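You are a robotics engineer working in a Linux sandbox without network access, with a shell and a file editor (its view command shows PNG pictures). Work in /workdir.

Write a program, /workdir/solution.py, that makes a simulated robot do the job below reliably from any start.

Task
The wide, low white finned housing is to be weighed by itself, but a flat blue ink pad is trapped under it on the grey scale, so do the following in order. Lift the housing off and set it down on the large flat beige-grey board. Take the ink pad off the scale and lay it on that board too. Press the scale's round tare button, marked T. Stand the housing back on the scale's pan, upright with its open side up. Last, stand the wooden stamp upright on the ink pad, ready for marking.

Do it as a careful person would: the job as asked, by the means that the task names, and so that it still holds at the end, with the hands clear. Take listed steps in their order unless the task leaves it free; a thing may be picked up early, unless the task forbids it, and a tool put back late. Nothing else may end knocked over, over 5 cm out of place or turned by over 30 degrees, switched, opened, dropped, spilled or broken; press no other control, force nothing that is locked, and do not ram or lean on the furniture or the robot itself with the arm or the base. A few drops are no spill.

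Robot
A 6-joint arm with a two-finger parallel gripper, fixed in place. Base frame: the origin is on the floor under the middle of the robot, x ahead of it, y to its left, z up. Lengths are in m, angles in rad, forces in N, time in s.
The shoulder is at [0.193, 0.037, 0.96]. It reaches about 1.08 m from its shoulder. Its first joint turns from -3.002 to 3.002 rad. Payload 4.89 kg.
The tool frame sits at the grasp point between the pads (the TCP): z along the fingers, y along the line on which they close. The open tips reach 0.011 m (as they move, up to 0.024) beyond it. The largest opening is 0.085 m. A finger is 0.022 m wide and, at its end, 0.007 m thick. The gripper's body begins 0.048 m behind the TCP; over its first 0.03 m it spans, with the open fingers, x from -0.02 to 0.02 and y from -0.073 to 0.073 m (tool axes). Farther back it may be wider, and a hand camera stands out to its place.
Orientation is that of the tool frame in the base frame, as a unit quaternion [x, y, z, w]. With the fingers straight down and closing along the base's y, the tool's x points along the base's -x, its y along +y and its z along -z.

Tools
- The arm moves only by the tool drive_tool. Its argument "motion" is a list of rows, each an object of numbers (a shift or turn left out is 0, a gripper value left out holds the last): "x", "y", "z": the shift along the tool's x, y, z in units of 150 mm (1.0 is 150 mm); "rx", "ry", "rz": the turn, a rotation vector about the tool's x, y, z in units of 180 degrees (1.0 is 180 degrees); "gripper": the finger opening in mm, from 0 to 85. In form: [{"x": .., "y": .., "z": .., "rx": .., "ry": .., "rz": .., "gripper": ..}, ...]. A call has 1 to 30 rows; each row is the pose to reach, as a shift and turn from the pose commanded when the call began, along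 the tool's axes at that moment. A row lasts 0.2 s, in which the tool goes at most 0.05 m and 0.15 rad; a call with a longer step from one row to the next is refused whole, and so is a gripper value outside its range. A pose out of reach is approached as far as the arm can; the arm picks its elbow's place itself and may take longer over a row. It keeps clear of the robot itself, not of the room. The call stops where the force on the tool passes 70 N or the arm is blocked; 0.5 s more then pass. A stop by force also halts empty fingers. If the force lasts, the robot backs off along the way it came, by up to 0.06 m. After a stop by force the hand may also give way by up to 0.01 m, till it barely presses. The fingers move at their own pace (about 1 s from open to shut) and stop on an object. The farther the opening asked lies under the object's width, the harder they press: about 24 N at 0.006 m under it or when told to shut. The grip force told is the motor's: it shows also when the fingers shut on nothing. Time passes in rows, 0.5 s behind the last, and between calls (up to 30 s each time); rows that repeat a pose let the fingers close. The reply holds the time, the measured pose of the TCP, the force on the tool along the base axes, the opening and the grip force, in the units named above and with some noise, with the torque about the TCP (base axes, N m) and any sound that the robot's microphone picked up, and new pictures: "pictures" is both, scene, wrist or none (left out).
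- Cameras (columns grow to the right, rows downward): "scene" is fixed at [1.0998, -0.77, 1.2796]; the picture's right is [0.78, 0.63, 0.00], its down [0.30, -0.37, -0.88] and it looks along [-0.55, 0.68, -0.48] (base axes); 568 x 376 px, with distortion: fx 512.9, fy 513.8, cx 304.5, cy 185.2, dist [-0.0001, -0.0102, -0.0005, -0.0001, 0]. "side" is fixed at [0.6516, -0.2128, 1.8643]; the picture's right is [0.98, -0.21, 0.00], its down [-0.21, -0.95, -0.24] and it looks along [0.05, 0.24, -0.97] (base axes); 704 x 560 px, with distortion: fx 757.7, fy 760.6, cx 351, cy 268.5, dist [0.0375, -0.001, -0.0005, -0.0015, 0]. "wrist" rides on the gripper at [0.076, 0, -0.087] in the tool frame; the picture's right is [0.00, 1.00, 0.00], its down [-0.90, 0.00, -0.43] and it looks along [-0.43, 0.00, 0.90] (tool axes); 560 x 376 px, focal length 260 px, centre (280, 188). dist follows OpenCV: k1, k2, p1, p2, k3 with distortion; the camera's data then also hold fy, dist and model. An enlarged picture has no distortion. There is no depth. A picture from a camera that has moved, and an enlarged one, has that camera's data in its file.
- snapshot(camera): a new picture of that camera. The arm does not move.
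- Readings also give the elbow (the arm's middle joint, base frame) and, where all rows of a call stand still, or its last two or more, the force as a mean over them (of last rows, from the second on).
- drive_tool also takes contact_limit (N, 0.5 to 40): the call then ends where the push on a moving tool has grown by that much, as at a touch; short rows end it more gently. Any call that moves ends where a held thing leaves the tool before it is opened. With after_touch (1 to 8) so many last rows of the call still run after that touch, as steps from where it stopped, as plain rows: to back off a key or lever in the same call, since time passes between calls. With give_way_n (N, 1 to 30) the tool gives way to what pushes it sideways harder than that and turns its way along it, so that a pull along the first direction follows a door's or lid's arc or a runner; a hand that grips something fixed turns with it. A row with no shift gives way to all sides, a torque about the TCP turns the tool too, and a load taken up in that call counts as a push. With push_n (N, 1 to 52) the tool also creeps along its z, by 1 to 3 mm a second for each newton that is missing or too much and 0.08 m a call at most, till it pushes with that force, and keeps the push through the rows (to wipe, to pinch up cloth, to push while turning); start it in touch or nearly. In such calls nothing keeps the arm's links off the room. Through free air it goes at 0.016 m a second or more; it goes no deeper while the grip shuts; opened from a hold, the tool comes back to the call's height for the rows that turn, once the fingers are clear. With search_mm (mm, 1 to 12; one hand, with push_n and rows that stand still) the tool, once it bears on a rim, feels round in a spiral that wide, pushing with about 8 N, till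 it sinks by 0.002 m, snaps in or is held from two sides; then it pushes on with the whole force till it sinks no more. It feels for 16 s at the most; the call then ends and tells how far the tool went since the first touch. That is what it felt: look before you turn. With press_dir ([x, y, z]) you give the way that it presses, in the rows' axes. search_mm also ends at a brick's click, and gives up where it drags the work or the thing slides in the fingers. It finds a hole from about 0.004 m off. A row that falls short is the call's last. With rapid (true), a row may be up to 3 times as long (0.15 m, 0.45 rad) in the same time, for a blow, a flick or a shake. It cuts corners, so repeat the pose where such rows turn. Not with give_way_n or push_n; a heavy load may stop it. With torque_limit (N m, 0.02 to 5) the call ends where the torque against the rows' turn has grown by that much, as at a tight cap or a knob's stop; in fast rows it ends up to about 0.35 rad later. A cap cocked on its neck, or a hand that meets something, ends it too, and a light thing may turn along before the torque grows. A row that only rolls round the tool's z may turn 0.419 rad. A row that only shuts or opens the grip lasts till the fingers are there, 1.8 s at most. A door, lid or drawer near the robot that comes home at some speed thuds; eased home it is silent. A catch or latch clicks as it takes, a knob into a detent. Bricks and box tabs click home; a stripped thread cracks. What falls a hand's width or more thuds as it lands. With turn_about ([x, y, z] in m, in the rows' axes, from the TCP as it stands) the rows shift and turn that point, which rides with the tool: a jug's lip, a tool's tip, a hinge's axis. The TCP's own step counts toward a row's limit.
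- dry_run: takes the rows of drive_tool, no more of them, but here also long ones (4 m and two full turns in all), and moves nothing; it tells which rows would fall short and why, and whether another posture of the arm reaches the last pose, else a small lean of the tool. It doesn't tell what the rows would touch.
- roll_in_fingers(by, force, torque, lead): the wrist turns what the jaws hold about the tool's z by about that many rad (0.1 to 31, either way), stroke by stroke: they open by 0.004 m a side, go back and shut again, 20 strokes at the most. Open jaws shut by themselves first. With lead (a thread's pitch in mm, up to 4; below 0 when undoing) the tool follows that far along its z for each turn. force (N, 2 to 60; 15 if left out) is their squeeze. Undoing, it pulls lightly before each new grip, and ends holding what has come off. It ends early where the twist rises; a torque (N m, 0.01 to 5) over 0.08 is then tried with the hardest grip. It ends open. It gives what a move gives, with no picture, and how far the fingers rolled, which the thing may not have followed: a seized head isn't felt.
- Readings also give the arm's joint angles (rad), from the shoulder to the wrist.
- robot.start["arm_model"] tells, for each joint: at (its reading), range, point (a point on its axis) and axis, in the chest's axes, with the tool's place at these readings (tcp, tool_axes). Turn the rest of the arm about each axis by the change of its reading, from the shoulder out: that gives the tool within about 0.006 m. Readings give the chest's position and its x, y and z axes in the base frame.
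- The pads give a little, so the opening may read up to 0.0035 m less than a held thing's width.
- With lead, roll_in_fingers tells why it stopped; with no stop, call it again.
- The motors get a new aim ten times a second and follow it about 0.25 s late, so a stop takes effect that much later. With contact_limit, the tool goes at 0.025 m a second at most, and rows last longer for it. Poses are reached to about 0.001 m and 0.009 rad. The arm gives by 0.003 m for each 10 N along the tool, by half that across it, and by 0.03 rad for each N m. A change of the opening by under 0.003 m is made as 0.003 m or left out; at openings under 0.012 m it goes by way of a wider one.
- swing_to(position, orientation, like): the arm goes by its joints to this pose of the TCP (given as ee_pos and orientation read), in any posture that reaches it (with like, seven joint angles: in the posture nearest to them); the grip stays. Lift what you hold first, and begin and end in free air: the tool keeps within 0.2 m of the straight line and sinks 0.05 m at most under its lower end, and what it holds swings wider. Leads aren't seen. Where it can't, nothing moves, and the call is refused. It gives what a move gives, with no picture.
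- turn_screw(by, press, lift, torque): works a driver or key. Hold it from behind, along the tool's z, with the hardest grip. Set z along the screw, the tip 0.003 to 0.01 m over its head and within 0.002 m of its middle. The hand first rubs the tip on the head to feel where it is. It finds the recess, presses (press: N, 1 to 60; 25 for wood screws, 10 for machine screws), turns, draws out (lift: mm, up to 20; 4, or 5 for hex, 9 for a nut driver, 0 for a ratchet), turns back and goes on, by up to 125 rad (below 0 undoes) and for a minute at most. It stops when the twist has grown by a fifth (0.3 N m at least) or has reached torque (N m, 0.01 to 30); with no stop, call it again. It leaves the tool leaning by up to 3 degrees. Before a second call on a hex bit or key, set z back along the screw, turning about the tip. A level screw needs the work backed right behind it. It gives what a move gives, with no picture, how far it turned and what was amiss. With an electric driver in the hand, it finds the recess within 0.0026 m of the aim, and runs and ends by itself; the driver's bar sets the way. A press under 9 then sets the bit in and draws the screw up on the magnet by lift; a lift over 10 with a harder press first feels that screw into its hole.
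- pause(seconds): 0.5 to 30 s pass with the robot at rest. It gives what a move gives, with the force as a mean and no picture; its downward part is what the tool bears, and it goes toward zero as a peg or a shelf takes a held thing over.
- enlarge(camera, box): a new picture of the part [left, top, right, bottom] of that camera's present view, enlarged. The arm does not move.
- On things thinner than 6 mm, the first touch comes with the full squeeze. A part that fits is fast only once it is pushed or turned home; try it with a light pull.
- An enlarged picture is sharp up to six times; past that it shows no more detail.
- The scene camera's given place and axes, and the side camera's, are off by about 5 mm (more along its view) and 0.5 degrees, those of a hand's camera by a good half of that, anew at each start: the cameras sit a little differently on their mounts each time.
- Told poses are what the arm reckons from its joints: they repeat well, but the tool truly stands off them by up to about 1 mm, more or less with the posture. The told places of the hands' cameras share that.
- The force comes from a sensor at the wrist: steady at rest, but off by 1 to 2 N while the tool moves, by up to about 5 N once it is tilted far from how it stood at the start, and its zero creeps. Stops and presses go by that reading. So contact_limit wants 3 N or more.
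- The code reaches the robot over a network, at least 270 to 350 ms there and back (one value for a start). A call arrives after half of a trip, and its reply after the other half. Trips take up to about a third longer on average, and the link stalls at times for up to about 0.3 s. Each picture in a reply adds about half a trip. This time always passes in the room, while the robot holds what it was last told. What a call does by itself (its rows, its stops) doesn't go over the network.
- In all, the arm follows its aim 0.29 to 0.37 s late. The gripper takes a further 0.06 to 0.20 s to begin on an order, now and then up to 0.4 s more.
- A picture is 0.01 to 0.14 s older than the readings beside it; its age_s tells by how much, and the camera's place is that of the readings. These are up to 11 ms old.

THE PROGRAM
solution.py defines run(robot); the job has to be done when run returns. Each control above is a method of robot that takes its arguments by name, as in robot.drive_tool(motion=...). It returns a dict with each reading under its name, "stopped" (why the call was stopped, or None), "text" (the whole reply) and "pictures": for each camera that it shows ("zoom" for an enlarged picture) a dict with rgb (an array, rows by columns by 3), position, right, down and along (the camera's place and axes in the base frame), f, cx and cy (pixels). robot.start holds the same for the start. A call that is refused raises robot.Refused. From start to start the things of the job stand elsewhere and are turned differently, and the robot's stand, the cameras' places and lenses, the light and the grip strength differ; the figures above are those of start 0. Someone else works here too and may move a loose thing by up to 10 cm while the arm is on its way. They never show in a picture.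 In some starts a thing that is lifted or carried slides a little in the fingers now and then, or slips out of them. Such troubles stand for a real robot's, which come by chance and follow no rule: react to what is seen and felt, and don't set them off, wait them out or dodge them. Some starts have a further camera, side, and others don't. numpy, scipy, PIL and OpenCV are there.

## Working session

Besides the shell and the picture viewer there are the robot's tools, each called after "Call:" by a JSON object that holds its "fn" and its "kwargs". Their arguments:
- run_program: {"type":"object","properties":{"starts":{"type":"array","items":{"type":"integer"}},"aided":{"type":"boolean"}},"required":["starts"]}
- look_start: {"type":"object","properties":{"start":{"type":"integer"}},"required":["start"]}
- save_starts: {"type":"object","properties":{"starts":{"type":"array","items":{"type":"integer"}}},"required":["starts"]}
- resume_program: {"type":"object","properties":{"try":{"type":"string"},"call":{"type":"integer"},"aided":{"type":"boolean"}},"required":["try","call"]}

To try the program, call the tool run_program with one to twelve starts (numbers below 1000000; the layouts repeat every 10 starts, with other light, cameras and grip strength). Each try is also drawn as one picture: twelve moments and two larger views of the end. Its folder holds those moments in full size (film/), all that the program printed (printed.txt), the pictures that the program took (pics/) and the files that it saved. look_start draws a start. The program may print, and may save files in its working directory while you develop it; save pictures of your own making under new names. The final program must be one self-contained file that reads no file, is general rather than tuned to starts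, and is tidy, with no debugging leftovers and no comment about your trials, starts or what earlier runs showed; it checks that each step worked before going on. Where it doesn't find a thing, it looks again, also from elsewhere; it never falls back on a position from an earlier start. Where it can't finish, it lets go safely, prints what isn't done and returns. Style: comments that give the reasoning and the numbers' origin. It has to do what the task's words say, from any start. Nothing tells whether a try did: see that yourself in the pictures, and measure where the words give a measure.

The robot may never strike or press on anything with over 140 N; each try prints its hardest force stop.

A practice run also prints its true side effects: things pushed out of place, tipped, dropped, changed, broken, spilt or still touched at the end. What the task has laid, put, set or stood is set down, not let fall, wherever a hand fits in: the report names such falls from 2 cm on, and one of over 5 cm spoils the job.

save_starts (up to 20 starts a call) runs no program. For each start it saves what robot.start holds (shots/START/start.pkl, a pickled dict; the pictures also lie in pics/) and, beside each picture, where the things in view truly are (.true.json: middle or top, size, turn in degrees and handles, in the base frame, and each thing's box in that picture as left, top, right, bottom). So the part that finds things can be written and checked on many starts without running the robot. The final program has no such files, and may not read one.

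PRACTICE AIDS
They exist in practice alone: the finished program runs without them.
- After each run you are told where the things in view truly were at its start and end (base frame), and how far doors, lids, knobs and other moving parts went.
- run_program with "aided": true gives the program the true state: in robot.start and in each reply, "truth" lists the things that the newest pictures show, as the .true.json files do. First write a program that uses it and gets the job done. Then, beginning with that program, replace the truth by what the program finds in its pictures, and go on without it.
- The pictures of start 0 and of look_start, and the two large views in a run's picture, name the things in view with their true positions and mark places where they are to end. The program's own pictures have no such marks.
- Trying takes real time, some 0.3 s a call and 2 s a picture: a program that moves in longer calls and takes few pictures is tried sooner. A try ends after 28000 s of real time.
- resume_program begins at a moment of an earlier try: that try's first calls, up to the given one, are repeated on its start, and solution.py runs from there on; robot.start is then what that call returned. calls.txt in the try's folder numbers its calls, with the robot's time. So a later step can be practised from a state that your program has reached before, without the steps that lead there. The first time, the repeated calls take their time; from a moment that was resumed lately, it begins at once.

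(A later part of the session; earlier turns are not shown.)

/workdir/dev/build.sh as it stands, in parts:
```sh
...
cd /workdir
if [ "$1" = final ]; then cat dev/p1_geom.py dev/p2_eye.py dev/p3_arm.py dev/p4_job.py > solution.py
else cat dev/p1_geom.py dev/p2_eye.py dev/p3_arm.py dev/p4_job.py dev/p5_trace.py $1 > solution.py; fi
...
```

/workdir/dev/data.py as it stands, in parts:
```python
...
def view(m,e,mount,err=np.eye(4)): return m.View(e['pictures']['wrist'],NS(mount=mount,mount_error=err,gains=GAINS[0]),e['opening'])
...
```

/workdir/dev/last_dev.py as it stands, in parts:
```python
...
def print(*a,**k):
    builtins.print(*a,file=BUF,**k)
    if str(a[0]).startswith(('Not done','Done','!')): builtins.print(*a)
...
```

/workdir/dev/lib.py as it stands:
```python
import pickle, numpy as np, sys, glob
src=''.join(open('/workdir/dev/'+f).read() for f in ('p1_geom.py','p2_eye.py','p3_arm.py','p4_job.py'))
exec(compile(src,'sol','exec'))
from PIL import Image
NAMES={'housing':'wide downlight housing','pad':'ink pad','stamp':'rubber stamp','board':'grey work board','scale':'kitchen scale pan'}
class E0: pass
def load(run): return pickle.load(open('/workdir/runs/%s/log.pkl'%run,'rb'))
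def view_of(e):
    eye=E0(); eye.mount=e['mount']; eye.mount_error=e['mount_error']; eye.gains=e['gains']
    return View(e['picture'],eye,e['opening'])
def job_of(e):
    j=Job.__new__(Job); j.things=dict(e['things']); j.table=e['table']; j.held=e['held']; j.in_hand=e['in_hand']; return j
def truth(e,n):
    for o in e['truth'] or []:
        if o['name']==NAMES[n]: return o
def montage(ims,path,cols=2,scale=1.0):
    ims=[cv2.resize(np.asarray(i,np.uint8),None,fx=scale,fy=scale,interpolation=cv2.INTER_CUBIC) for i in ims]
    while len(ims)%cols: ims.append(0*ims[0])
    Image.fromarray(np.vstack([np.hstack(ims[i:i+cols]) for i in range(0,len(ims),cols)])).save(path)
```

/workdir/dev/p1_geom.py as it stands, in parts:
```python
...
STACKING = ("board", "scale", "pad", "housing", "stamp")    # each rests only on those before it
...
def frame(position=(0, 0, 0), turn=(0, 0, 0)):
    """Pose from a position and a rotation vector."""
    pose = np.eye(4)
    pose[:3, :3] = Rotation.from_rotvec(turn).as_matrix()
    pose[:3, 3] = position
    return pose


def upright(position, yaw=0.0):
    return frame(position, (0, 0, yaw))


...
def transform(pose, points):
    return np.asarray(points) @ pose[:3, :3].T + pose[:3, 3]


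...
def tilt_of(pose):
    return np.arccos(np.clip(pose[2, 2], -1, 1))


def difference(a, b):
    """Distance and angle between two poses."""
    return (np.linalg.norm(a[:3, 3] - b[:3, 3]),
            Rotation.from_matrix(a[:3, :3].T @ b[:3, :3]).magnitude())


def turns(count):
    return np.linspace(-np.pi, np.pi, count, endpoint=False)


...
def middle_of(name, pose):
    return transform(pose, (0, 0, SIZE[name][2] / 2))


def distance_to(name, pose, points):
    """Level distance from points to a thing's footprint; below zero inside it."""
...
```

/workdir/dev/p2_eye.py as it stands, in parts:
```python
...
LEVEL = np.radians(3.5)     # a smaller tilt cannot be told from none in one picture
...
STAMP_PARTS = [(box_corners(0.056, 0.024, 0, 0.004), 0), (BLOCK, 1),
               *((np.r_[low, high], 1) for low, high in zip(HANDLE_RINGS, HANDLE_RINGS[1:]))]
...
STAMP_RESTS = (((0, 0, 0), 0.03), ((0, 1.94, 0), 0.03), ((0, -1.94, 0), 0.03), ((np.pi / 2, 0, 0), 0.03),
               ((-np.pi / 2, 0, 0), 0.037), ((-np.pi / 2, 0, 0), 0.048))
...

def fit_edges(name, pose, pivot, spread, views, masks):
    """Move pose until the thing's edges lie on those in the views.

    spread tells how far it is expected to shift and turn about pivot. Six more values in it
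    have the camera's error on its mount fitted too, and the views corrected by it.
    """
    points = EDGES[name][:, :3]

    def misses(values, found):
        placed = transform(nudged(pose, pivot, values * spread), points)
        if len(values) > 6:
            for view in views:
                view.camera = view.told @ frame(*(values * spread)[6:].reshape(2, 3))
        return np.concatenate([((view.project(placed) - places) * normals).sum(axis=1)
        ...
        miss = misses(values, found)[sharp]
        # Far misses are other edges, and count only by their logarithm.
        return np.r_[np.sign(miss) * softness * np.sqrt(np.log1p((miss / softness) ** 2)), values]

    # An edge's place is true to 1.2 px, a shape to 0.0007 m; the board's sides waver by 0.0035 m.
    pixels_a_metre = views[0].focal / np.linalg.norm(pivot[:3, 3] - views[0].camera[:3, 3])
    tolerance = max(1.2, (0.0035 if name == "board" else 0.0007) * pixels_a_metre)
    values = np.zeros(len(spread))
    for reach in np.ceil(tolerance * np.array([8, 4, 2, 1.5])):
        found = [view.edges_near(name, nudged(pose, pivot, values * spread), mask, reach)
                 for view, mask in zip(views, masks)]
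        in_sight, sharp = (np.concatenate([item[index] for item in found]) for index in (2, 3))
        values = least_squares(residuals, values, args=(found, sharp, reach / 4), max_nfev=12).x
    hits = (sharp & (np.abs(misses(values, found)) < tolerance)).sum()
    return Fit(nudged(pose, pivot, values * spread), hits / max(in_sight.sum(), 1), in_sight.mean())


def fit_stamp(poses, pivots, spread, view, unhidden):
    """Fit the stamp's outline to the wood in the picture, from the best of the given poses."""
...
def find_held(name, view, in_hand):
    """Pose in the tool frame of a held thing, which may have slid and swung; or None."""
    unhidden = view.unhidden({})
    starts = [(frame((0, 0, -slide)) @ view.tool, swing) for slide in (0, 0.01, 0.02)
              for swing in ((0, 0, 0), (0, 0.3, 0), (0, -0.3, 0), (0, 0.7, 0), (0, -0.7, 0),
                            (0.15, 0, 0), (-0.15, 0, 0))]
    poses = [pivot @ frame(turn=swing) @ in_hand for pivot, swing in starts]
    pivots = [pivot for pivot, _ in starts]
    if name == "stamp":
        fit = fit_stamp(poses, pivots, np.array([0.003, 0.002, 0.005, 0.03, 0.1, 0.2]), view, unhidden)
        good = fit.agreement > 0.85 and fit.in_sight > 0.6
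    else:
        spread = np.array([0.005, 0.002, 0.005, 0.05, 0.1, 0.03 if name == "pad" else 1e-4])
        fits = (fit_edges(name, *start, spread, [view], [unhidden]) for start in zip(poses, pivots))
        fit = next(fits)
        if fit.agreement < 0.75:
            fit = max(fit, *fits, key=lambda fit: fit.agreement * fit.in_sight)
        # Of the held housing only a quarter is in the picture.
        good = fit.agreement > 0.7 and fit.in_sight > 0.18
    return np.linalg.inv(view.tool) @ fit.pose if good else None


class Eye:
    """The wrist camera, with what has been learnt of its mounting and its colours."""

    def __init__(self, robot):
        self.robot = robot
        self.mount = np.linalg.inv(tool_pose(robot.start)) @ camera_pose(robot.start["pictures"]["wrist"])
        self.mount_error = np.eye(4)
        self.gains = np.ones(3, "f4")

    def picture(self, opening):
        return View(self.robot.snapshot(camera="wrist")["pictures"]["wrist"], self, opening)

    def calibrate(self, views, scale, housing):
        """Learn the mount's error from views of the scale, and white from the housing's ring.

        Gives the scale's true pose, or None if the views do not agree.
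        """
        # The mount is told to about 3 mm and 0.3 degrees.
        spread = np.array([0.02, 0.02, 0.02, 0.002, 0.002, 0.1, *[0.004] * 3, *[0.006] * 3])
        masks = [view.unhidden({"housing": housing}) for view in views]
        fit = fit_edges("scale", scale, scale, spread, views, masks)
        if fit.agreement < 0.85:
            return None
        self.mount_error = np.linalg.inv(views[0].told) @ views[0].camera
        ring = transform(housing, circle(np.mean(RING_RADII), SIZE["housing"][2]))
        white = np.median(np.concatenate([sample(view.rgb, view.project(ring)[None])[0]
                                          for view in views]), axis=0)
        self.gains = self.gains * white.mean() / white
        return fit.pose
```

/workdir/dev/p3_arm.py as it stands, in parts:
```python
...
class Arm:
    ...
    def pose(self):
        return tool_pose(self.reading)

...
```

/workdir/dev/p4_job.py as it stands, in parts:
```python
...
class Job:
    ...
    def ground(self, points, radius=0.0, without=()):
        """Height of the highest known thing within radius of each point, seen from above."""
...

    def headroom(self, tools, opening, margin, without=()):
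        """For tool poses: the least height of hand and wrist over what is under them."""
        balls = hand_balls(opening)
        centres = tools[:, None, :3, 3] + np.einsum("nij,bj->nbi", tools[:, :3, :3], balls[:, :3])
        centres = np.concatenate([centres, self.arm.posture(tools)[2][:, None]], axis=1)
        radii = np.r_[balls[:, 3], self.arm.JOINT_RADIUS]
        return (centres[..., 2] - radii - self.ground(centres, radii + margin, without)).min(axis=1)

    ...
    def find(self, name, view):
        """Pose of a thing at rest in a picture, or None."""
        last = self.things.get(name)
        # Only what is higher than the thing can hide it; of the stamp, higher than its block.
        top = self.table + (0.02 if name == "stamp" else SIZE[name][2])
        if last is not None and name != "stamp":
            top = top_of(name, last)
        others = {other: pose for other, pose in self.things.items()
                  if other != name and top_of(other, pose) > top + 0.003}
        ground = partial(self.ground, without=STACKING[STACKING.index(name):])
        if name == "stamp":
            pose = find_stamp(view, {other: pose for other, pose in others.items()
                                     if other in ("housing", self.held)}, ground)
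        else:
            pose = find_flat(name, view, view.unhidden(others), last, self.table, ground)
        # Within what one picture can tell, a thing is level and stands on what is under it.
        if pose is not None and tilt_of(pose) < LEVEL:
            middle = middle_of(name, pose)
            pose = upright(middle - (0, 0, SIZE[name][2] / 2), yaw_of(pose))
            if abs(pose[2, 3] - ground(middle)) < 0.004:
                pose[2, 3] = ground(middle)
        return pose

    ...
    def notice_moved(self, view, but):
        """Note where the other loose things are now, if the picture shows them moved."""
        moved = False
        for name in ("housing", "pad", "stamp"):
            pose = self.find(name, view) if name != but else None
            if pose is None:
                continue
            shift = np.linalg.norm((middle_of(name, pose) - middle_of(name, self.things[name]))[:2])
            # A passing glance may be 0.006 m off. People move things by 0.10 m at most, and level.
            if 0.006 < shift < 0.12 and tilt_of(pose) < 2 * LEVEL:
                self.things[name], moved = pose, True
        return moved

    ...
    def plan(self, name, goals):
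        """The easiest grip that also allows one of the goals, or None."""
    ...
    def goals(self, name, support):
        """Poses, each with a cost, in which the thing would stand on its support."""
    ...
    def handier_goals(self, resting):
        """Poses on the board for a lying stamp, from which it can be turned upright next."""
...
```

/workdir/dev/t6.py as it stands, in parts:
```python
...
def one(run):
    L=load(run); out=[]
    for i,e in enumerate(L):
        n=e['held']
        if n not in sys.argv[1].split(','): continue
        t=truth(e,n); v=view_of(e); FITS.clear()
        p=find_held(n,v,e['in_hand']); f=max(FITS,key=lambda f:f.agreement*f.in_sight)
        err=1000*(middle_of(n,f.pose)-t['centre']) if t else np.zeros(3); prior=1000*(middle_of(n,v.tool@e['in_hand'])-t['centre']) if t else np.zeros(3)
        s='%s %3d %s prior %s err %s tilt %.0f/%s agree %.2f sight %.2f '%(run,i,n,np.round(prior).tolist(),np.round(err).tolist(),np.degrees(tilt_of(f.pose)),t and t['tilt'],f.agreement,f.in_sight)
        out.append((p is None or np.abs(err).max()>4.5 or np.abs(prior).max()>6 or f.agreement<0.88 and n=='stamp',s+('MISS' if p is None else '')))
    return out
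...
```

View /tmp/m.png

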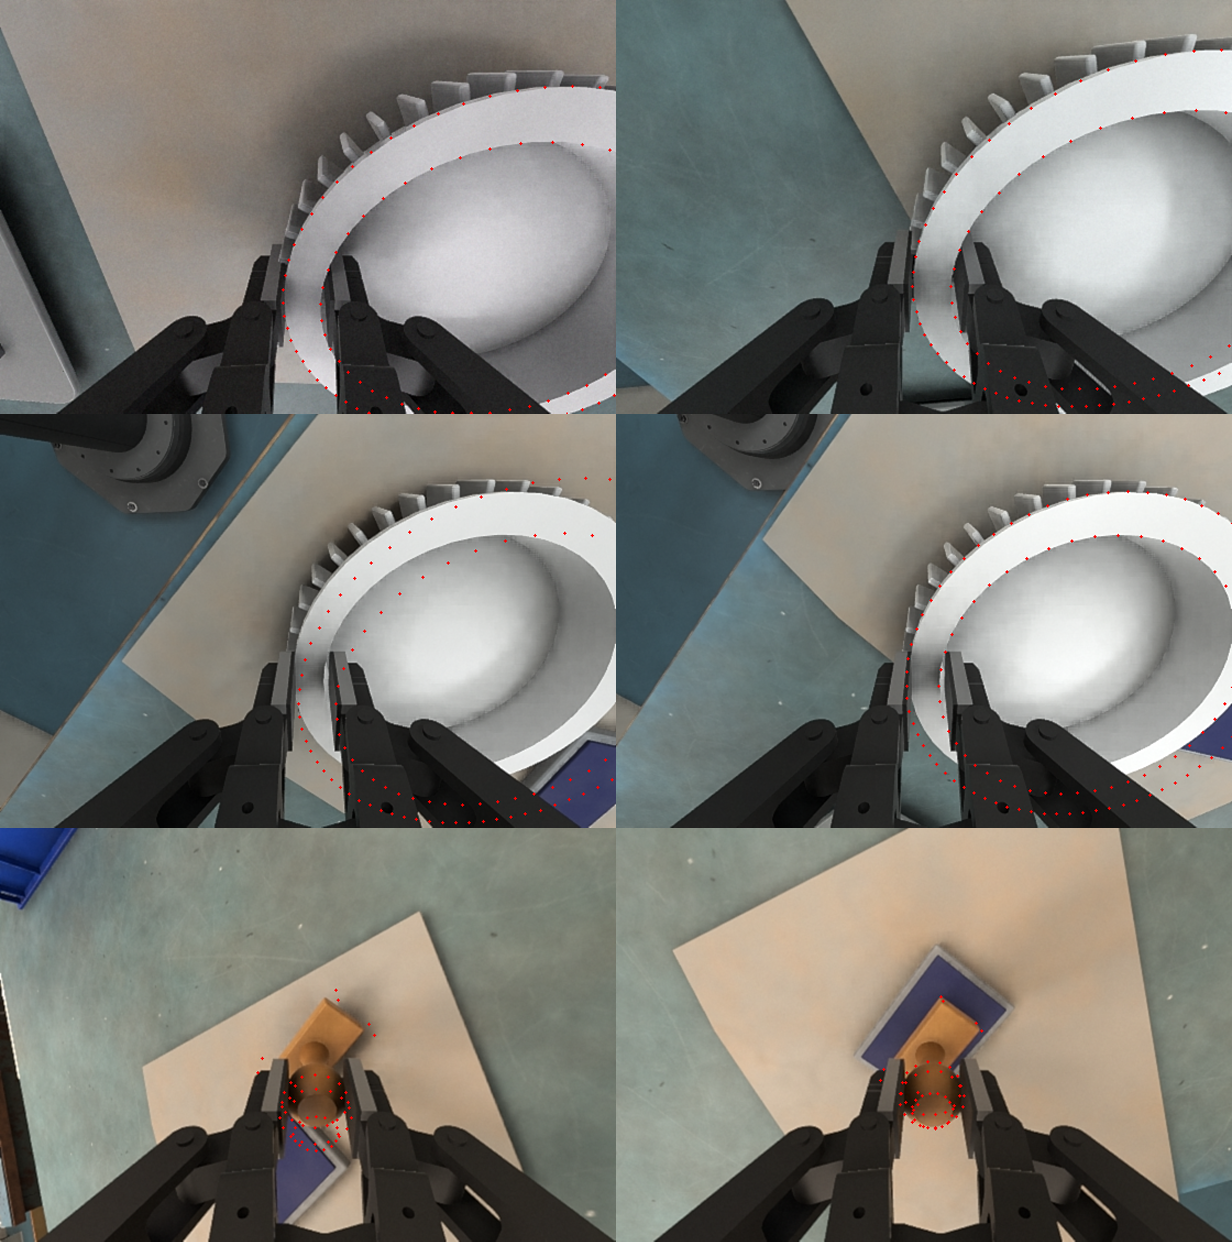

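```bash
cd /workdir && python3 - <<'E'
def sub(f,a,b):
    s=open(f).read(); assert s.count(a)==1,(f,a,s.count(a)); open(f,'w').write(s.replace(a,b))
f='dev/p2_eye.py'
sub(f,'''def fit_edges(name, pose, pivot, spread, views, masks):''','''def fit_edges(name, pose, pivot, spread, views, masks, reaches=(8, 4, 2, 1.5)):''')
sub(f,'''    have the camera's error on its mount fitted too, and the views corrected by it.
''','''    have the camera's error on its mount fitted too, and the views corrected by it. The edges
    are sought within each of the reaches in turn, in units of the tolerance.
''')
sub(f,'''np.ceil(tolerance * np.array([8, 4, 2, 1.5]))''','''np.ceil(tolerance * np.array(reaches))''')
s=open(f).read()
a=s.index('    if name == "stamp":\n        fit = fit_stamp(poses, pivots'); b=s.index('class Eye')
s=s[:a]+'''    if name == "stamp":
        fit = fit_stamp(poses, pivots, np.array([0.003, 0.002, 0.005, 0.03, 0.1, 0.2]), view, unhidden)
        # Seen from its top it shows little wood and agrees less; that will do if it has not moved.
        unmoved = np.less(difference(fit.pose, poses[0]), (0.005, 0.07)).all()
        good = fit.agreement > (0.7 if unmoved else 0.85) and fit.in_sight > 0.6
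    else:
        spread = np.array([0.005, 0.002, 0.005, 0.05, 0.1, 0.03 if name == "pad" else 1e-4])
        # A wide search can stray to the fins, so it is made only if a narrow one fails.
        fit = fit_edges(name, poses[0], pivots[0], spread, [view], [unhidden], (3, 1.5))
        if fit.agreement < 0.85:
            fit = max(fit, *(fit_edges(name, *start, spread, [view], [unhidden])
                             for start in zip(poses, pivots)),
                      key=lambda fit: fit.agreement ** 3 * fit.in_sight)
        # Of the held housing only a quarter is in the picture.
        good = fit.agreement > 0.7 and fit.in_sight > 0.18
    return np.linalg.inv(view.tool) @ fit.pose if good else None


'''+s[b:]
open(f,'w').write(s)

f='dev/p4_job.py'
sub(f,'''        ground = partial(self.ground, without=STACKING[STACKING.index(name):])
''','''        ground = partial(self.floor_for, name)
''')
sub(f,'''    def headroom(self''','''    def floor_for(self, name, points):
        """As ground, of only those things on which the named one can rest."""
        return self.ground(points, without=STACKING[STACKING.index(name):])

    def headroom(self''')
sub(f,'''            if pose is None:
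                continue
            shift = np.linalg.norm((middle_of(name, pose) - middle_of(name, self.things[name]))[:2])
            # A passing glance may be 0.006 m off. People move things by 0.10 m at most, and level.
            if 0.006 < shift < 0.12 and tilt_of(pose) < 2 * LEVEL:
''','''            # A passing glance is trusted only where it shows the thing flat on the ground.
            if pose is None or tilt_of(pose) > LEVEL or pose[2, 3] != self.floor_for(name, pose[:3, 3]):
                continue
            # Even so it may be 0.006 m off; and nobody moves a thing by over 0.10 m.
            if 0.006 < np.linalg.norm(pose[:2, 3] - self.things[name][:2, 3]) < 0.12:
''')
E
sed -i 's/f=max(FITS,key=lambda f:f.agreement\*f.in_sight)/f=max(FITS,key=lambda f:f.agreement**3*f.in_sight)/' dev/t6.py
OMP_NUM_THREADS=1 python3 dev/t6.py stamp,housing,pad 006 008 009
```

```text
625
006_start20  55 stamp prior [8.0, 17.0, 20.0] err [2.0, 7.0, -5.0] tilt 15/0 agree 0.85 sight 0.95 MISS
008_start22  10 housing prior [2.0, 2.0, 0.0] err [4.0, 2.0, 11.0] tilt 10/2 agree 0.93 sight 0.24 
008_start22  12 housing prior [1.0, 2.0, -0.0] err [3.0, 2.0, 10.0] tilt 10/1 agree 0.93 sight 0.24 
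008_start26  11 housing prior [-0.0, -1.0, -4.0] err [2.0, -1.0, 6.0] tilt 9/3 agree 0.90 sight 0.25 
008_start28  39 housing prior [1.0, -2.0, -1.0] err [1.0, -3.0, 8.0] tilt 10/1 agree 0.96 sight 0.23 
008_start28  40 housing prior [0.0, -2.0, -1.0] err [2.0, -2.0, 7.0] tilt 10/1 agree 0.96 sight 0.21 
009_start31  13 housing prior [-3.0, 3.0, -3.0] err [2.0, -1.0, 9.0] tilt 10/2 agree 0.97 sight 0.25 
009_start31  16 housing prior [-1.0, -0.0, -0.0] err [1.0, -0.0, 11.0] tilt 11/0 agree 0.93 sight 0.25 
009_start31  55 stamp prior [-10.0, -7.0, 12.0] err [-8.0, -3.0, -3.0] tilt 31/18 agree 0.79 sight 1.00 MISS
009_start33  13 housing prior [-3.0, 2.0, -6.0] err [1.0, 0.0, -1.0] tilt 4/2 agree 1.00 sight 0.25 
009_start33  14 housing prior [1.0, -1.0, -2.0] err [3.0, -1.0, 8.0] tilt 9/2 agree 0.93 sight 0.23 
009_start33  61 stamp prior [4.0, 2.0, 13.0] err [-1.0, 1.0, -3.0] tilt 31/21 agree 0.80 sight 0.90 MISS
009_start35  13 housing prior [0.0, 3.0, -4.0] err [1.0, 2.0, 5.0] tilt 9/3 agree 0.90 sight 0.24 
009_start35  15 housing prior [0.0, 0.0, -1.0] err [2.0, 1.0, 9.0] tilt 10/2 agree 0.97 sight 0.24 
009_start35  46 housing prior [0.0, 6.0, 20.0] err [0.0, 1.0, -1.0] tilt 0/0 agree 0.92 sight 0.49 
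009_start35  47 housing prior [1.0, -1.0, 6.0] err [0.0, 1.0, -1.0] tilt 1/1 agree 0.98 sight 0.48 
009_start35  48 housing prior [1.0, -0.0, 6.0] err [-0.0, 1.0, -1.0] tilt 2/2 agree 0.96 sight 0.47 
009_start36  16 housing prior [0.0, -0.0, -1.0] err [2.0, -0.0, 10.0] tilt 10/1 agree 0.89 sight 0.23 
009_start36  17 housing prior [0.0, -1.0, -1.0] err [3.0, -1.0, 17.0] tilt 16/0 agree 0.93 sight 0.23 
009_start36  21 housing prior [-4.0, 3.0, -3.0] err [2.0, -1.0, 8.0] tilt 9/2 agree 0.90 sight 0.24 
009_start36  22 housing prior [0.0, -0.0, -1.0] err [2.0, -1.0, 10.0] tilt 10/1 agree 0.89 sight 0.23 
009_start36  23 housing prior [1.0, -1.0, -1.0] err [3.0, -1.0, 17.0] tilt 17/0 agree 0.96 sight 0.23 
009_start37  61 stamp prior [-3.0, -9.0, 17.0] err [-4.0, -7.0, 14.0] tilt 34/34 agree 0.91 sight 0.95 
009_start37  62 stamp prior [-1.0, -5.0, 16.0] err [-1.0, -4.0, 15.0] tilt 19/19 agree 0.92 sight 0.95 
009_start37  63 stamp prior [3.0, -2.0, 16.0] err [2.0, -2.0, 6.0] tilt 3/3 agree 0.92 sight 0.95 
009_start37  64 stamp prior [1.0, -1.0, 6.0] err [1.0, -0.0, 6.0] tilt 0/2 agree 0.92 sight 0.95 
009_start38  16 housing prior [-1.0, 0.0, -3.0] err [1.0, 1.0, 6.0] tilt 13/7 agree 0.85 sight 0.22 
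009_start38  17 housing prior [-2.0, 0.0, -2.0] err [-2.0, -0.0, 8.0] tilt 12/6 agree 0.89 sight 0.23 
009_start38  23 housing prior [-1.0, -0.0, 0.0] err [-1.0, -2.0, 11.0] tilt 10/0 agree 0.90 sight 0.24 
009_start38  77 stamp prior [-2.0, 2.0, 1.0] err [-3.0, 0.0, 2.0] tilt 89/91 agree 0.75 sight 0.80 
009_start38  81 stamp prior [-1.0, 1.0, 1.0] err [-2.0, -1.0, 1.0] tilt 88/91 agree 0.80 sight 0.80 
009_start39  13 housing prior [2.0, -2.0, -5.0] err [-1.0, -2.0, 7.0] tilt 21/14 agree 0.92 sight 0.22 
009_start39  14 housing prior [0.0, -2.0, -2.0] err [0.0, -2.0, 9.0] tilt 20/11 agree 0.96 sight 0.23 
009_start39  15 housing prior [-0.0, -1.0, -1.0] err [-0.0, -2.0, 9.0] tilt 17/8 agree 0.96 sight 0.23 
009_start39  66 stamp prior [-1.0, 3.0, -0.0] err [-1.0, 3.0, 0.0] tilt 84/84 agree 0.84 sight 0.80 MISS
009_start40  16 housing prior [1.0, -1.0, -1.0] err [1.0, -1.0, 10.0] tilt 18/9 agree 0.92 sight 0.22 
009_start40  18 housing prior [1.0, -1.0, -1.0] err [1.0, -2.0, 10.0] tilt 12/3 agree 0.92 sight 0.22 
009_start40  19 housing prior [1.0, -1.0, -0.0] err [1.0, -2.0, 10.0] tilt 9/0 agree 0.92 sight 0.22 
009_start40  47 housing prior [3.0, 2.0, -3.0] err [2.0, -1.0, 5.0] tilt 11/5 agree 0.96 sight 0.23 
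```

```bash
cd /workdir && cat > dev/t7.py <<'E'
# planner coverage for the stamp, upright and lying, over the table
from lib import *
from multiprocessing import Pool
from types import SimpleNamespace as NS
start=pickle.load(open('/workdir/shots/4/start.pkl','rb'))
L=load('008_start24'); e=[x for x in L if x['held']=='stamp'][0]
def job():
    j=Job(NS(start=start)); j.things=dict(e['things']); j.table=e['table']; return j
corners=np.concatenate([c for c,_ in STAMP_PARTS])
def one(a):
    x,y,k,yaw=a; j=job()
    p=upright((0,0,0),yaw)@frame(turn=STAMP_RESTS[k][0])@frame((0,0,-0.03))
    p=frame((x,y,j.floor_for('stamp',np.array([x,y,0]))-transform(p,corners)[:,2].min()))@p
    if distance_to('scale',j.things['scale'],transform(p,corners)).min()<0 or distance_to('pad',j.things['pad'],transform(p,corners)).min()<0: return '.'
    j.things['stamp']=p
    if j.plan('stamp',j.goals('stamp','pad')): return '1'
    return '2' if j.plan('stamp',j.handier_goals(p)) else 'X'
if __name__=='__main__':
    xs=np.arange(0.75,1.21,0.05); ys=(-0.4,-0.3,-0.2,-0.1,0,0.1)
    with Pool(2) as P:
      for k,yaws in ((0,(0,)),(3,turns(4)+0.3),(1,turns(4)+0.3)):
        print('rest',k,'x',np.round(xs,2))
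        for y in ys:
            R=P.map(one,[(x,y,k,w) for x in xs for w in yaws]); n=len(yaws)
            print('%5.1f'%y,' '.join(''.join(R[i:i+n]) for i in range(0,len(R),n)))
E
time OMP_NUM_THREADS=1 python3 dev/t7.py
```

```text
rest 0 x [0.75 0.8  0.85 0.9  0.95 1.   1.05 1.1  1.15 1.2 ]
 -0.4 1 1 1 1 1 1 1 X X X
 -0.3 . 1 1 1 1 1 1 1 X X
 -0.2 . 1 1 1 1 1 1 1 X X
 -0.1 1 1 1 1 1 1 1 1 X X
  0.0 1 1 1 1 1 1 1 1 X X
  0.1 1 1 1 1 1 1 1 1 X X
rest 3 x [0.75 0.8  0.85 0.9  0.95 1.   1.05 1.1  1.15 1.2 ]
 -0.4 1122 1122 1122 1122 1122 112X XXXX XXXX XXXX XXXX
 -0.3 .... 1122 1122 1122 1122 1122 212X XXXX XXXX XXXX
 -0.2 .... 1212 1122 1122 1122 1122 212X X1XX XXXX XXXX
 -0.1 .22. 1112 1112 1122 1122 1122 2122 212X XXXX XXXX
  0.0 1111 1112 2212 2222 2122 1122 2122 212X X1XX XXXX
  0.1 1111 1112 1112 1112 1122 2122 2122 212X X1XX XXXX
rest 1 x [0.75 0.8  0.85 0.9  0.95 1.   1.05 1.1  1.15 1.2 ]
 -0.4 1222 1222 1222 1222 1XX2 1XX1 XXXX XXXX XXXX XXXX
 -0.3 .... 2222 1221 1221 1221 1XX1 1XX2 XXXX XXXX XXXX
 -0.2 .... 2222 2221 1221 2221 22X1 2XX2 1XXX XXXX XXXX
 -0.1 X221 2221 2221 2221 2221 22X1 2XX2 2XXX XXXX XXXX
  0.0 1121 1121 2222 2222 2222 22X1 22X2 2XX2 1XXX XXXX
  0.1 1121 1121 1121 2221 2221 22X2 12X2 1XXX 1XXX XXXX
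real	6m16.760s
user	11m24.786s
sys	0m0.156s
```

```bash
cd /workdir && python3 - <<'E'
f='dev/p2_eye.py'
s=open(f).read()
a=s.index('        # A wide search can stray'); b=s.index('        # Of the held housing only')
s=s[:a]+'''        # A wide search can stray to the fins, so it is made only if a narrow one fails.
        fit = fit_edges(name, poses[0], pivots[0], spread, [view], [unhidden], (3, 1.5))
        if fit.agreement <= 0.7:
            fit = max((fit_edges(name, *start, spread, [view], [unhidden]) for start in zip(poses, pivots)),
                      key=lambda fit: (fit.agreement > 0.7) * fit.agreement * fit.in_sight)
'''+s[b:]
open(f,'w').write(s)
E
sed -i 's/f=max(FITS,key=lambda f:f.agreement\*\*3\*f.in_sight)/f=max(FITS,key=lambda f:(f.agreement>0.7)*f.agreement*f.in_sight)/; s/or f.agreement<0.88 and n==.stamp./or f.agreement<(0.88 if n=="stamp" else 0.74) or len(FITS)>1/' dev/t6.py
OMP_NUM_THREADS=1 python3 dev/t6.py housing,pad 006 008 009
```

```text
444
006_start21  31 housing prior [-1.0, 4.0, -5.0] err [0.0, 0.0, -2.0] tilt 3/2 agree 0.97 sight 0.28 
008_start23  33 housing prior [1.0, -4.0, -4.0] err [-1.0, -0.0, -3.0] tilt 1/3 agree 0.79 sight 0.28 
008_start26   9 housing prior [1.0, 2.0, -5.0] err [-1.0, -1.0, -5.0] tilt 1/3 agree 0.88 sight 0.28 
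008_start30  33 housing prior [0.0, 3.0, -3.0] err [-1.0, -0.0, -0.0] tilt 3/2 agree 1.00 sight 0.27 
009_start33  13 housing prior [-3.0, 2.0, -6.0] err [1.0, 0.0, -1.0] tilt 4/2 agree 1.00 sight 0.25 
009_start34  15 housing prior [1.0, -5.0, -1.0] err [-0.0, -0.0, -0.0] tilt 10/10 agree 0.97 sight 0.26 
009_start34  43 housing prior [4.0, 2.0, -4.0] err [1.0, -0.0, -0.0] tilt 3/2 agree 0.97 sight 0.27 
009_start34  49 housing prior [2.0, 3.0, -3.0] err [0.0, -0.0, -0.0] tilt 7/6 agree 1.00 sight 0.25 
009_start35  46 housing prior [0.0, 6.0, 20.0] err [0.0, 1.0, -1.0] tilt 0/0 agree 0.92 sight 0.49 
009_start35  47 housing prior [1.0, -1.0, 6.0] err [1.0, -1.0, 7.0] tilt 6/1 agree 0.73 sight 0.40 
009_start35  48 housing prior [1.0, -0.0, 6.0] err [-0.0, 1.0, -1.0] tilt 2/2 agree 0.96 sight 0.47 
009_start35  52 housing prior [3.0, -5.0, -3.0] err [1.0, -0.0, -2.0] tilt 6/5 agree 1.00 sight 0.26 
009_start36   9 housing prior [-1.0, 3.0, -4.0] err [0.0, -0.0, -1.0] tilt 3/3 agree 0.91 sight 0.28 
009_start36  13 housing prior [-3.0, 3.0, -4.0] err [0.0, -1.0, -2.0] tilt 3/2 agree 0.88 sight 0.27 
009_start36  17 housing prior [0.0, -1.0, -1.0] err [0.0, -1.0, -1.0] tilt 1/0 agree 0.73 sight 0.28 
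009_start36  21 housing prior [-4.0, 3.0, -3.0] err [0.0, -1.0, -1.0] tilt 3/2 agree 0.84 sight 0.26 
009_start36  50 housing prior [1.0, 4.0, -4.0] err [0.0, -0.0, -1.0] tilt 9/9 agree 0.94 sight 0.27 
009_start37  42 housing prior [-1.0, 5.0, -4.0] err [-1.0, 1.0, -1.0] tilt 3/3 agree 1.00 sight 0.29 
009_start38  46 housing prior [3.0, 1.0, -3.0] err [-6.0, -3.0, -10.0] tilt 10/3 agree 0.71 sight 0.35 
009_start38  52 housing prior [3.0, -1.0, -3.0] err [-1.0, 1.0, -0.0] tilt 6/5 agree 0.97 sight 0.27 
009_start40  41 housing prior [0.0, 4.0, -4.0] err [-0.0, -0.0, 1.0] tilt 5/3 agree 1.00 sight 0.23 
```

```bash
cd /workdir && python3 - <<'E'
f='dev/p2_eye.py'
s=open(f).read()
a=s.index('        # A wide search can stray'); b=s.index('        # Of the held housing only')
s=s[:a]+'''        # A wide search can stray to the fins, so it is made only if a narrow one fails. A short
        # arc fixes the tilt poorly, so of two like fits the less turned one is taken.
        fit = fit_edges(name, poses[0], pivots[0], spread, [view], [unhidden], (3, 1.5))
        if fit.agreement <= 0.7:
            fit = max((fit_edges(name, *start, spread, [view], [unhidden]) for start in zip(poses, pivots)),
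                      key=lambda fit: (fit.agreement > 0.7, fit.agreement ** 2 * fit.in_sight
                                       - 0.3 * difference(fit.pose, poses[0])[1]))
'''+s[b:]
open(f,'w').write(s)
s=open('dev/t6.py').read()
s=s.replace("f=max(FITS,key=lambda f:(f.agreement>0.7)*f.agreement*f.in_sight)","f=max(FITS,key=lambda f:f.agreement if p is None else -difference(f.pose,v.tool@p)[0])")
open('dev/t6.py','w').write(s)
E
OMP_NUM_THREADS=1 python3 dev/t6.py housing,pad 006 008 009; grep -H -B1 -A1 "TRUE" runs/008_*/trace.txt runs/009_*/trace.txt | grep -A1 -B1 TRUE | grep -E "travel<pick|picture .* pick" | head
```

```text
444
006_start21  31 housing prior [-1.0, 4.0, -5.0] err [0.0, 0.0, -2.0] tilt 2/2 agree 1.00 sight 0.27 
008_start23  33 housing prior [1.0, -4.0, -4.0] err [-1.0, 0.0, 1.0] tilt 3/3 agree 0.87 sight 0.25 
008_start26   9 housing prior [1.0, 2.0, -5.0] err [-1.0, -1.0, -5.0] tilt 1/3 agree 0.88 sight 0.28 
008_start30  33 housing prior [0.0, 3.0, -3.0] err [-1.0, -0.0, -0.0] tilt 3/2 agree 1.00 sight 0.27 
009_start33  13 housing prior [-3.0, 2.0, -6.0] err [1.0, 0.0, -1.0] tilt 4/2 agree 1.00 sight 0.25 
009_start34  15 housing prior [1.0, -5.0, -1.0] err [-0.0, -0.0, -0.0] tilt 10/10 agree 0.97 sight 0.26 
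009_start34  43 housing prior [4.0, 2.0, -4.0] err [1.0, -0.0, -0.0] tilt 3/2 agree 0.97 sight 0.27 
009_start34  49 housing prior [2.0, 3.0, -3.0] err [0.0, -0.0, -0.0] tilt 7/6 agree 1.00 sight 0.25 
009_start35  46 housing prior [0.0, 6.0, 20.0] err [0.0, 1.0, -1.0] tilt 0/0 agree 0.92 sight 0.49 
009_start35  47 housing prior [1.0, -1.0, 6.0] err [1.0, -1.0, 7.0] tilt 6/1 agree 0.73 sight 0.40 
009_start35  48 housing prior [1.0, -0.0, 6.0] err [-0.0, 1.0, -1.0] tilt 2/2 agree 0.96 sight 0.47 
009_start35  52 housing prior [3.0, -5.0, -3.0] err [1.0, -0.0, -2.0] tilt 6/5 agree 1.00 sight 0.26 
009_start36   9 housing prior [-1.0, 3.0, -4.0] err [0.0, -0.0, -1.0] tilt 3/3 agree 0.91 sight 0.28 
009_start36  13 housing prior [-3.0, 3.0, -4.0] err [0.0, -1.0, -2.0] tilt 3/2 agree 0.88 sight 0.27 
009_start36  17 housing prior [0.0, -1.0, -1.0] err [0.0, -1.0, -1.0] tilt 1/0 agree 0.73 sight 0.28 
009_start36  21 housing prior [-4.0, 3.0, -3.0] err [0.0, -1.0, -1.0] tilt 3/2 agree 0.84 sight 0.26 
009_start36  50 housing prior [1.0, 4.0, -4.0] err [0.0, -0.0, -1.0] tilt 9/9 agree 0.94 sight 0.27 
009_start37  42 housing prior [-1.0, 5.0, -4.0] err [-1.0, 1.0, -1.0] tilt 3/3 agree 1.00 sight 0.29 
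009_start38  46 housing prior [3.0, 1.0, -3.0] err [-1.0, 0.0, -0.0] tilt 2/3 agree 0.97 sight 0.24 
009_start38  52 housing prior [3.0, -1.0, -3.0] err [-1.0, 1.0, -0.0] tilt 6/5 agree 0.97 sight 0.27 
009_start40  41 housing prior [0.0, 4.0, -4.0] err [-0.0, -0.0, 1.0] tilt 5/3 agree 1.00 sight 0.23 
```

```bash
cd /workdir && for d in runs/008_* runs/009_*; do echo -n "$d: "; awk '/let_go/{lg=1} /TRUE/{if(!lg) printf "%s | ", $0} /picture/{if($0!~/carry/) lg=0}' $d/trace.txt | cut -c1-260; echo; done; grep -l TRUE runs/005_*/printed.txt | head -3; grep -h "BIG" runs/009_*/trace.txt | grep -v survey | cut -c1-150
```

```text
runs/008_start21: 
runs/008_start22: 
runs/008_start23: 
runs/008_start24: 
runs/008_start25: 
runs/008_start26: 
runs/008_start27: 
runs/008_start28: 
runs/008_start29: 
runs/008_start30: 
runs/009_start31: 
runs/009_start32: 
runs/009_start33: 
runs/009_start34: 
runs/009_start35: 
runs/009_start36: 
runs/009_start37: 
runs/009_start38: 
runs/009_start39: 
runs/009_start40: 
          held housing [0.563, 0.117, 0.809] yaw -2 tilt 6.5 err [1.6, -0.3, 6.8] true tilt 1 BIG change 1.2 mm 2.1 deg
          held stamp [0.744, 0.124, 0.819] yaw -63 tilt 34.0 err [-3.5, -6.6, 14.3] true tilt 34 BIG change 3.3 mm 9.2 deg
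          held stamp [0.721, 0.162, 0.837] yaw -61 tilt 19.0 err [-0.8, -4.5, 15.1] true tilt 19 BIG change 0.5 mm 1.4 deg
          notice_moved pad [0.765, 0.03, 0.784] yaw 135 tilt 4.9 err [-21.4, -17.6, 12.2] true tilt 0 BIG
          notice_moved pad [0.763, 0.03, 0.784] yaw 135 tilt 5.0 err [-22.6, -18.4, 12.4] true tilt 0 BIG
```

```bash
cd /workdir && for d in runs/008_* runs/009_*; do echo -n "$d: "; awk '/held (housing|pad|stamp)/{h=$2} /TRUE/{if($2!=h) printf "%s | ", $0}' $d/trace.txt | cut -c1-260; grep -m1 "pick stamp" $d/trace.txt | cut -c10-50; done; grep -i -n -B4 -A2 "moved\|mover" runs/005_*/printed.txt | head -60
```

```text
runs/008_start21:  pick stamp [1.054, -0.085, 0.796] yaw 72
runs/008_start22:  pick stamp [0.929, -0.164, 0.797] yaw 43
runs/008_start23:  pick stamp [0.92, -0.002, 0.797] yaw 15 
runs/008_start24:  pick stamp [1.045, -0.298, 0.796] yaw 14
runs/008_start25:  pick stamp [0.78, -0.036, 0.797] yaw -20
runs/008_start26:  pick stamp [0.996, -0.102, 0.796] yaw -1
runs/008_start27:  pick stamp [0.849, -0.015, 0.798] yaw -9
runs/008_start28:       TRUE pad (array([ 0.618, -0.213,  0.784]), -90.0, 0) | 
 pick stamp [0.886, -0.338, 0.797] yaw -6
runs/008_start29:  pick stamp [0.787, -0.17, 0.797] yaw 7 t
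runs/008_start30:  pick stamp [0.986, -0.245, 0.797] yaw 14
runs/009_start31:       TRUE pad (array([ 0.698, -0.107,  0.784]), -90.0, 0) |       TRUE stamp (array([0.949, 0.031, 0.797]), 97.0, 0) | 
 pick stamp [1.052, -0.085, 0.797] yaw 72
runs/009_start32:  pick stamp [0.927, -0.165, 0.797] yaw 43
runs/009_start33:       TRUE pad (array([ 0.632, -0.147,  0.784]), -89.0, 0) |       TRUE stamp (array([0.819, 0.068, 0.803]), 0.0, 0) | 
 pick stamp [0.922, -0.001, 0.797] yaw 14
runs/009_start34:  pick stamp [1.045, -0.298, 0.797] yaw -3
runs/009_start35:       TRUE housing (array([ 0.596, -0.005,  0.789]), -97.0, 5) | 
 pick stamp [0.78, -0.035, 0.796] yaw -21
runs/009_start36:       TRUE housing (array([0.629, 0.161, 0.783]), -98.0, 0) | 
 pick stamp [0.995, -0.103, 0.797] yaw 9 
runs/009_start37:       TRUE pad (array([ 0.751, -0.167,  0.784]), -89.0, 0) | 
 pick stamp [0.848, -0.015, 0.797] yaw -9
runs/009_start38:       TRUE pad (array([ 0.693, -0.229,  0.784]), -51.0, 0) |       TRUE housing (array([0.708, 0.067, 0.783]), -88.0, 0) |       TRUE stamp (array([0.712, 0.16 , 0.779]), -20.0, 91) |       TRUE stamp (array([0.712, 0.16 , 0.779]), -21.0, 91) | 
 pick stamp [0.884, -0.335, 0.797] yaw -6
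runs/009_start39:       TRUE stamp (array([ 0.798, -0.106,  0.778]), 6.0, 84) | 
 pick stamp [0.788, -0.168, 0.796] yaw -1
runs/009_start40:       TRUE pad (array([ 0.751, -0.123,  0.784]), -88.0, 0) | 
 pick stamp [0.987, -0.245, 0.797] yaw -3
```

```bash
cd /workdir && grep -B14 -A14 "TRUE pad (array(\[ 0.618" runs/008_start28/trace.txt | cut -c1-170; echo ------; grep -B16 -A22 "TRUE pad (array(\[ 0.632" runs/009_start33/trace.txt | cut -c1-170
```

```text
  88.5 travel<look_at<locate        [0.763, 0.129, 1.117, -0.257, 0.0, -0.002] Fz -0.1 op 0.0848  
       picture 19 look_at<locate
          locate board [0.764, 0.128, 0.763] yaw 105 tilt 0.0 err [-1.3, -0.7, -0.3] true tilt 0
  92.2 travel<look_at<locate        [0.679, -0.219, 0.94, -0.263, -0.004, 0.001] Fz -0.1 op 0.0848  
       picture 20 look_at<locate
          locate pad [0.648, -0.212, 0.784] yaw 90 tilt 0.0 err [0.5, -2.1, -0.3] true tilt 0
  96.7 travel<pick                  [0.648, -0.211, 0.856, -1.574, -0.001, -0.001] Fz -0.1 op 0.0848  
       picture 21 pick
          pick pad [0.648, -0.212, 0.784] yaw 90 tilt 0.0 err [0.3, -1.9, -0.3] true tilt 0
  99.2 pick                         [0.649, -0.212, 0.846, -1.568, 0.0, 0.003] Fz 0.2 op 0.0848  
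 103.0 feel<pick                    [0.648, -0.212, 0.801, -1.569, 0.003, -0.0] Fz 1.6 op 0.0853  stopped in row 13: the force on the tool changed by as much as was ask
 104.5 grip<let_go<pick             [0.648, -0.212, 0.801, -1.569, 0.001, 0.001] Fz 1.1 op 0.0853  
 106.3 let_go<pick                  [0.648, -0.212, 0.861, -1.568, 0.001, 0.004] Fz -0.4 op 0.0848  
 108.0 travel<look_at<locate        [0.65, -0.245, 0.941, -1.568, -0.003, 0.0] Fz -0.4 op 0.0848  
      TRUE pad (array([ 0.618, -0.213,  0.784]), -90.0, 0)
       picture 22 look_at<locate
          locate pad [0.618, -0.215, 0.784] yaw 90 tilt 0.0 err [-0.1, -2.0, -0.3] true tilt 0
 112.2 travel<look_at<locate        [0.767, 0.127, 1.116, -1.569, 0.004, -0.001] Fz -0.4 op 0.0848  
       picture 23 look_at<locate
          locate board [0.764, 0.13, 0.763] yaw 105 tilt 0.0 err [-1.1, 0.8, -0.3] true tilt 0
 116.4 travel<pick                  [0.616, -0.214, 0.856, -1.576, -0.001, -0.004] Fz -0.4 op 0.0848  
       picture 24 pick
          pick pad [0.618, -0.215, 0.784] yaw 90 tilt 0.0 err [-0.1, -1.7, -0.3] true tilt 0
 118.6 pick                         [0.618, -0.214, 0.847, -1.576, 0.0, -0.003] Fz 0.0 op 0.0848  
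 122.4 feel<pick                    [0.618, -0.214, 0.796, -1.576, -0.001, 0.004] Fz -0.1 op 0.0848  
 124.4 grip<pick                    [0.618, -0.214, 0.796, -1.576, -0.001, 0.004] Fz -0.4 op 0.07  
 125.9 carry<put                    [0.618, -0.214, 0.816, -1.576, -0.003, 0.003] Fz -0.9 op 0.07  
       picture 25 carry<put
          held pad [0.618, -0.214, 0.803] yaw 90 tilt 0.8 err [-0.0, -0.9, -1.2] true tilt 0 change 1.9 mm 0.2 deg
------
       picture 19 look_at<locate
          locate board [0.627, 0.146, 0.763] yaw 14 tilt 0.0 err [-2.4, -0.9, -0.3] true tilt 0
 103.9 travel<look_at<locate        [0.626, 0.145, 1.116, 0.247, -0.001, 0.004] Fz -0.4 op 0.0852  
       picture 20 look_at<locate
          locate board [0.627, 0.146, 0.763] yaw 14 tilt 0.0 err [-2.4, -0.9, -0.3] true tilt 0
 107.3 travel<look_at<locate        [0.728, -0.152, 0.944, 0.247, -0.0, -0.002] Fz 0.1 op 0.0852  
       picture 21 look_at<locate
          locate pad [0.698, -0.16, 0.784] yaw 90 tilt 0.0 err [0.1, 0.1, -0.3] true tilt 0
 111.5 travel<pick                  [0.699, -0.16, 0.856, 1.559, -0.001, -0.004] Fz 0.2 op 0.0852  
       picture 22 pick
          pick pad [0.699, -0.161, 0.784] yaw 90 tilt 0.0 err [0.7, -0.5, -0.3] true tilt 0
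 113.5 pick                         [0.698, -0.16, 0.846, 1.568, -0.001, -0.001] Fz 0.0 op 0.0852  
 117.3 feel<pick                    [0.699, -0.161, 0.801, 1.565, 0.0, 0.0] Fz 0.7 op 0.0852  stopped in row 13: the force on the tool changed by as much as was ask
 118.7 grip<let_go<pick             [0.699, -0.161, 0.801, 1.565, 0.0, 0.0] Fz 0.2 op 0.0852  
 120.5 let_go<pick                  [0.699, -0.16, 0.86, 1.565, 0.0, -0.003] Fz -0.5 op 0.0852  
 122.1 travel<look_at<locate        [0.7, -0.128, 0.941, 1.565, -0.0, 0.006] Fz -0.3 op 0.0852  
      TRUE pad (array([ 0.632, -0.147,  0.784]), -89.0, 0)
       picture 23 look_at<locate
          locate pad [0.632, -0.147, 0.784] yaw 91 tilt 0.0 err [0.5, -0.2, -0.3] true tilt 0
 125.8 travel<look_at<locate        [0.626, 0.146, 1.117, 1.565, -0.001, 0.004] Fz -0.3 op 0.0852  
       picture 24 look_at<locate
          locate board [0.627, 0.145, 0.763] yaw 14 tilt 0.0 err [-1.9, -1.6, -0.3] true tilt 0
 129.5 travel<pick                  [0.634, -0.147, 0.856, 1.574, -0.0, -0.003] Fz 0.0 op 0.0852  
       picture 25 pick
          pick pad [0.633, -0.148, 0.784] yaw 90 tilt 0.0 err [0.6, -0.8, -0.3] true tilt 0
 131.7 pick                         [0.633, -0.148, 0.846, 1.582, -0.003, -0.006] Fz -0.1 op 0.0852  
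 135.2 feel<pick                    [0.632, -0.147, 0.797, 1.582, 0.007, -0.001] Fz -0.2 op 0.0852  
 137.3 grip<pick                    [0.632, -0.147, 0.797, 1.582, 0.007, -0.001] Fz -0.2 op 0.0701  
 138.7 carry<put                    [0.632, -0.147, 0.816, 1.582, 0.007, -0.001] Fz -1.0 op 0.0701  
       picture 26 carry<put
          held pad [0.633, -0.148, 0.803] yaw 90 tilt 0.0 err [1.2, -1.3, 0.2] true tilt 0 change 0.2 mm 0.1 deg
 142.1 carry<put                    [0.648, -0.083, 0.817, 1.52, -0.0, 0.003] Fz -0.8 op 0.0701  
       picture 27 carry<put
          held pad [0.649, -0.084, 0.804] yaw 87 tilt 0.8 err [1.4, -1.2, -0.1] true tilt 0 change 0.2 mm 0.1 deg
 144.2 carry<put                    [0.651, -0.068, 0.817, 1.511, 0.01, 0.002] Fz -0.3 op 0.0701  
! FAULT ('pad', False) [ 0.651 -0.068  0.817]
 146.0 grip<carry<put               [0.651, -0.069, 0.817, 1.511, 0.01, 0.002] Fz 0.0 op 0.0848  
 148.6 grip<put                     [0.651, -0.069, 0.817, 1.511, 0.01, 0.002] Fz 0.2 op 0.0  
 151.2 grip<let_go<put              [0.651, -0.069, 0.817, 1.511, 0.01, 0.002] Fz 0.0 op 0.0852  
```

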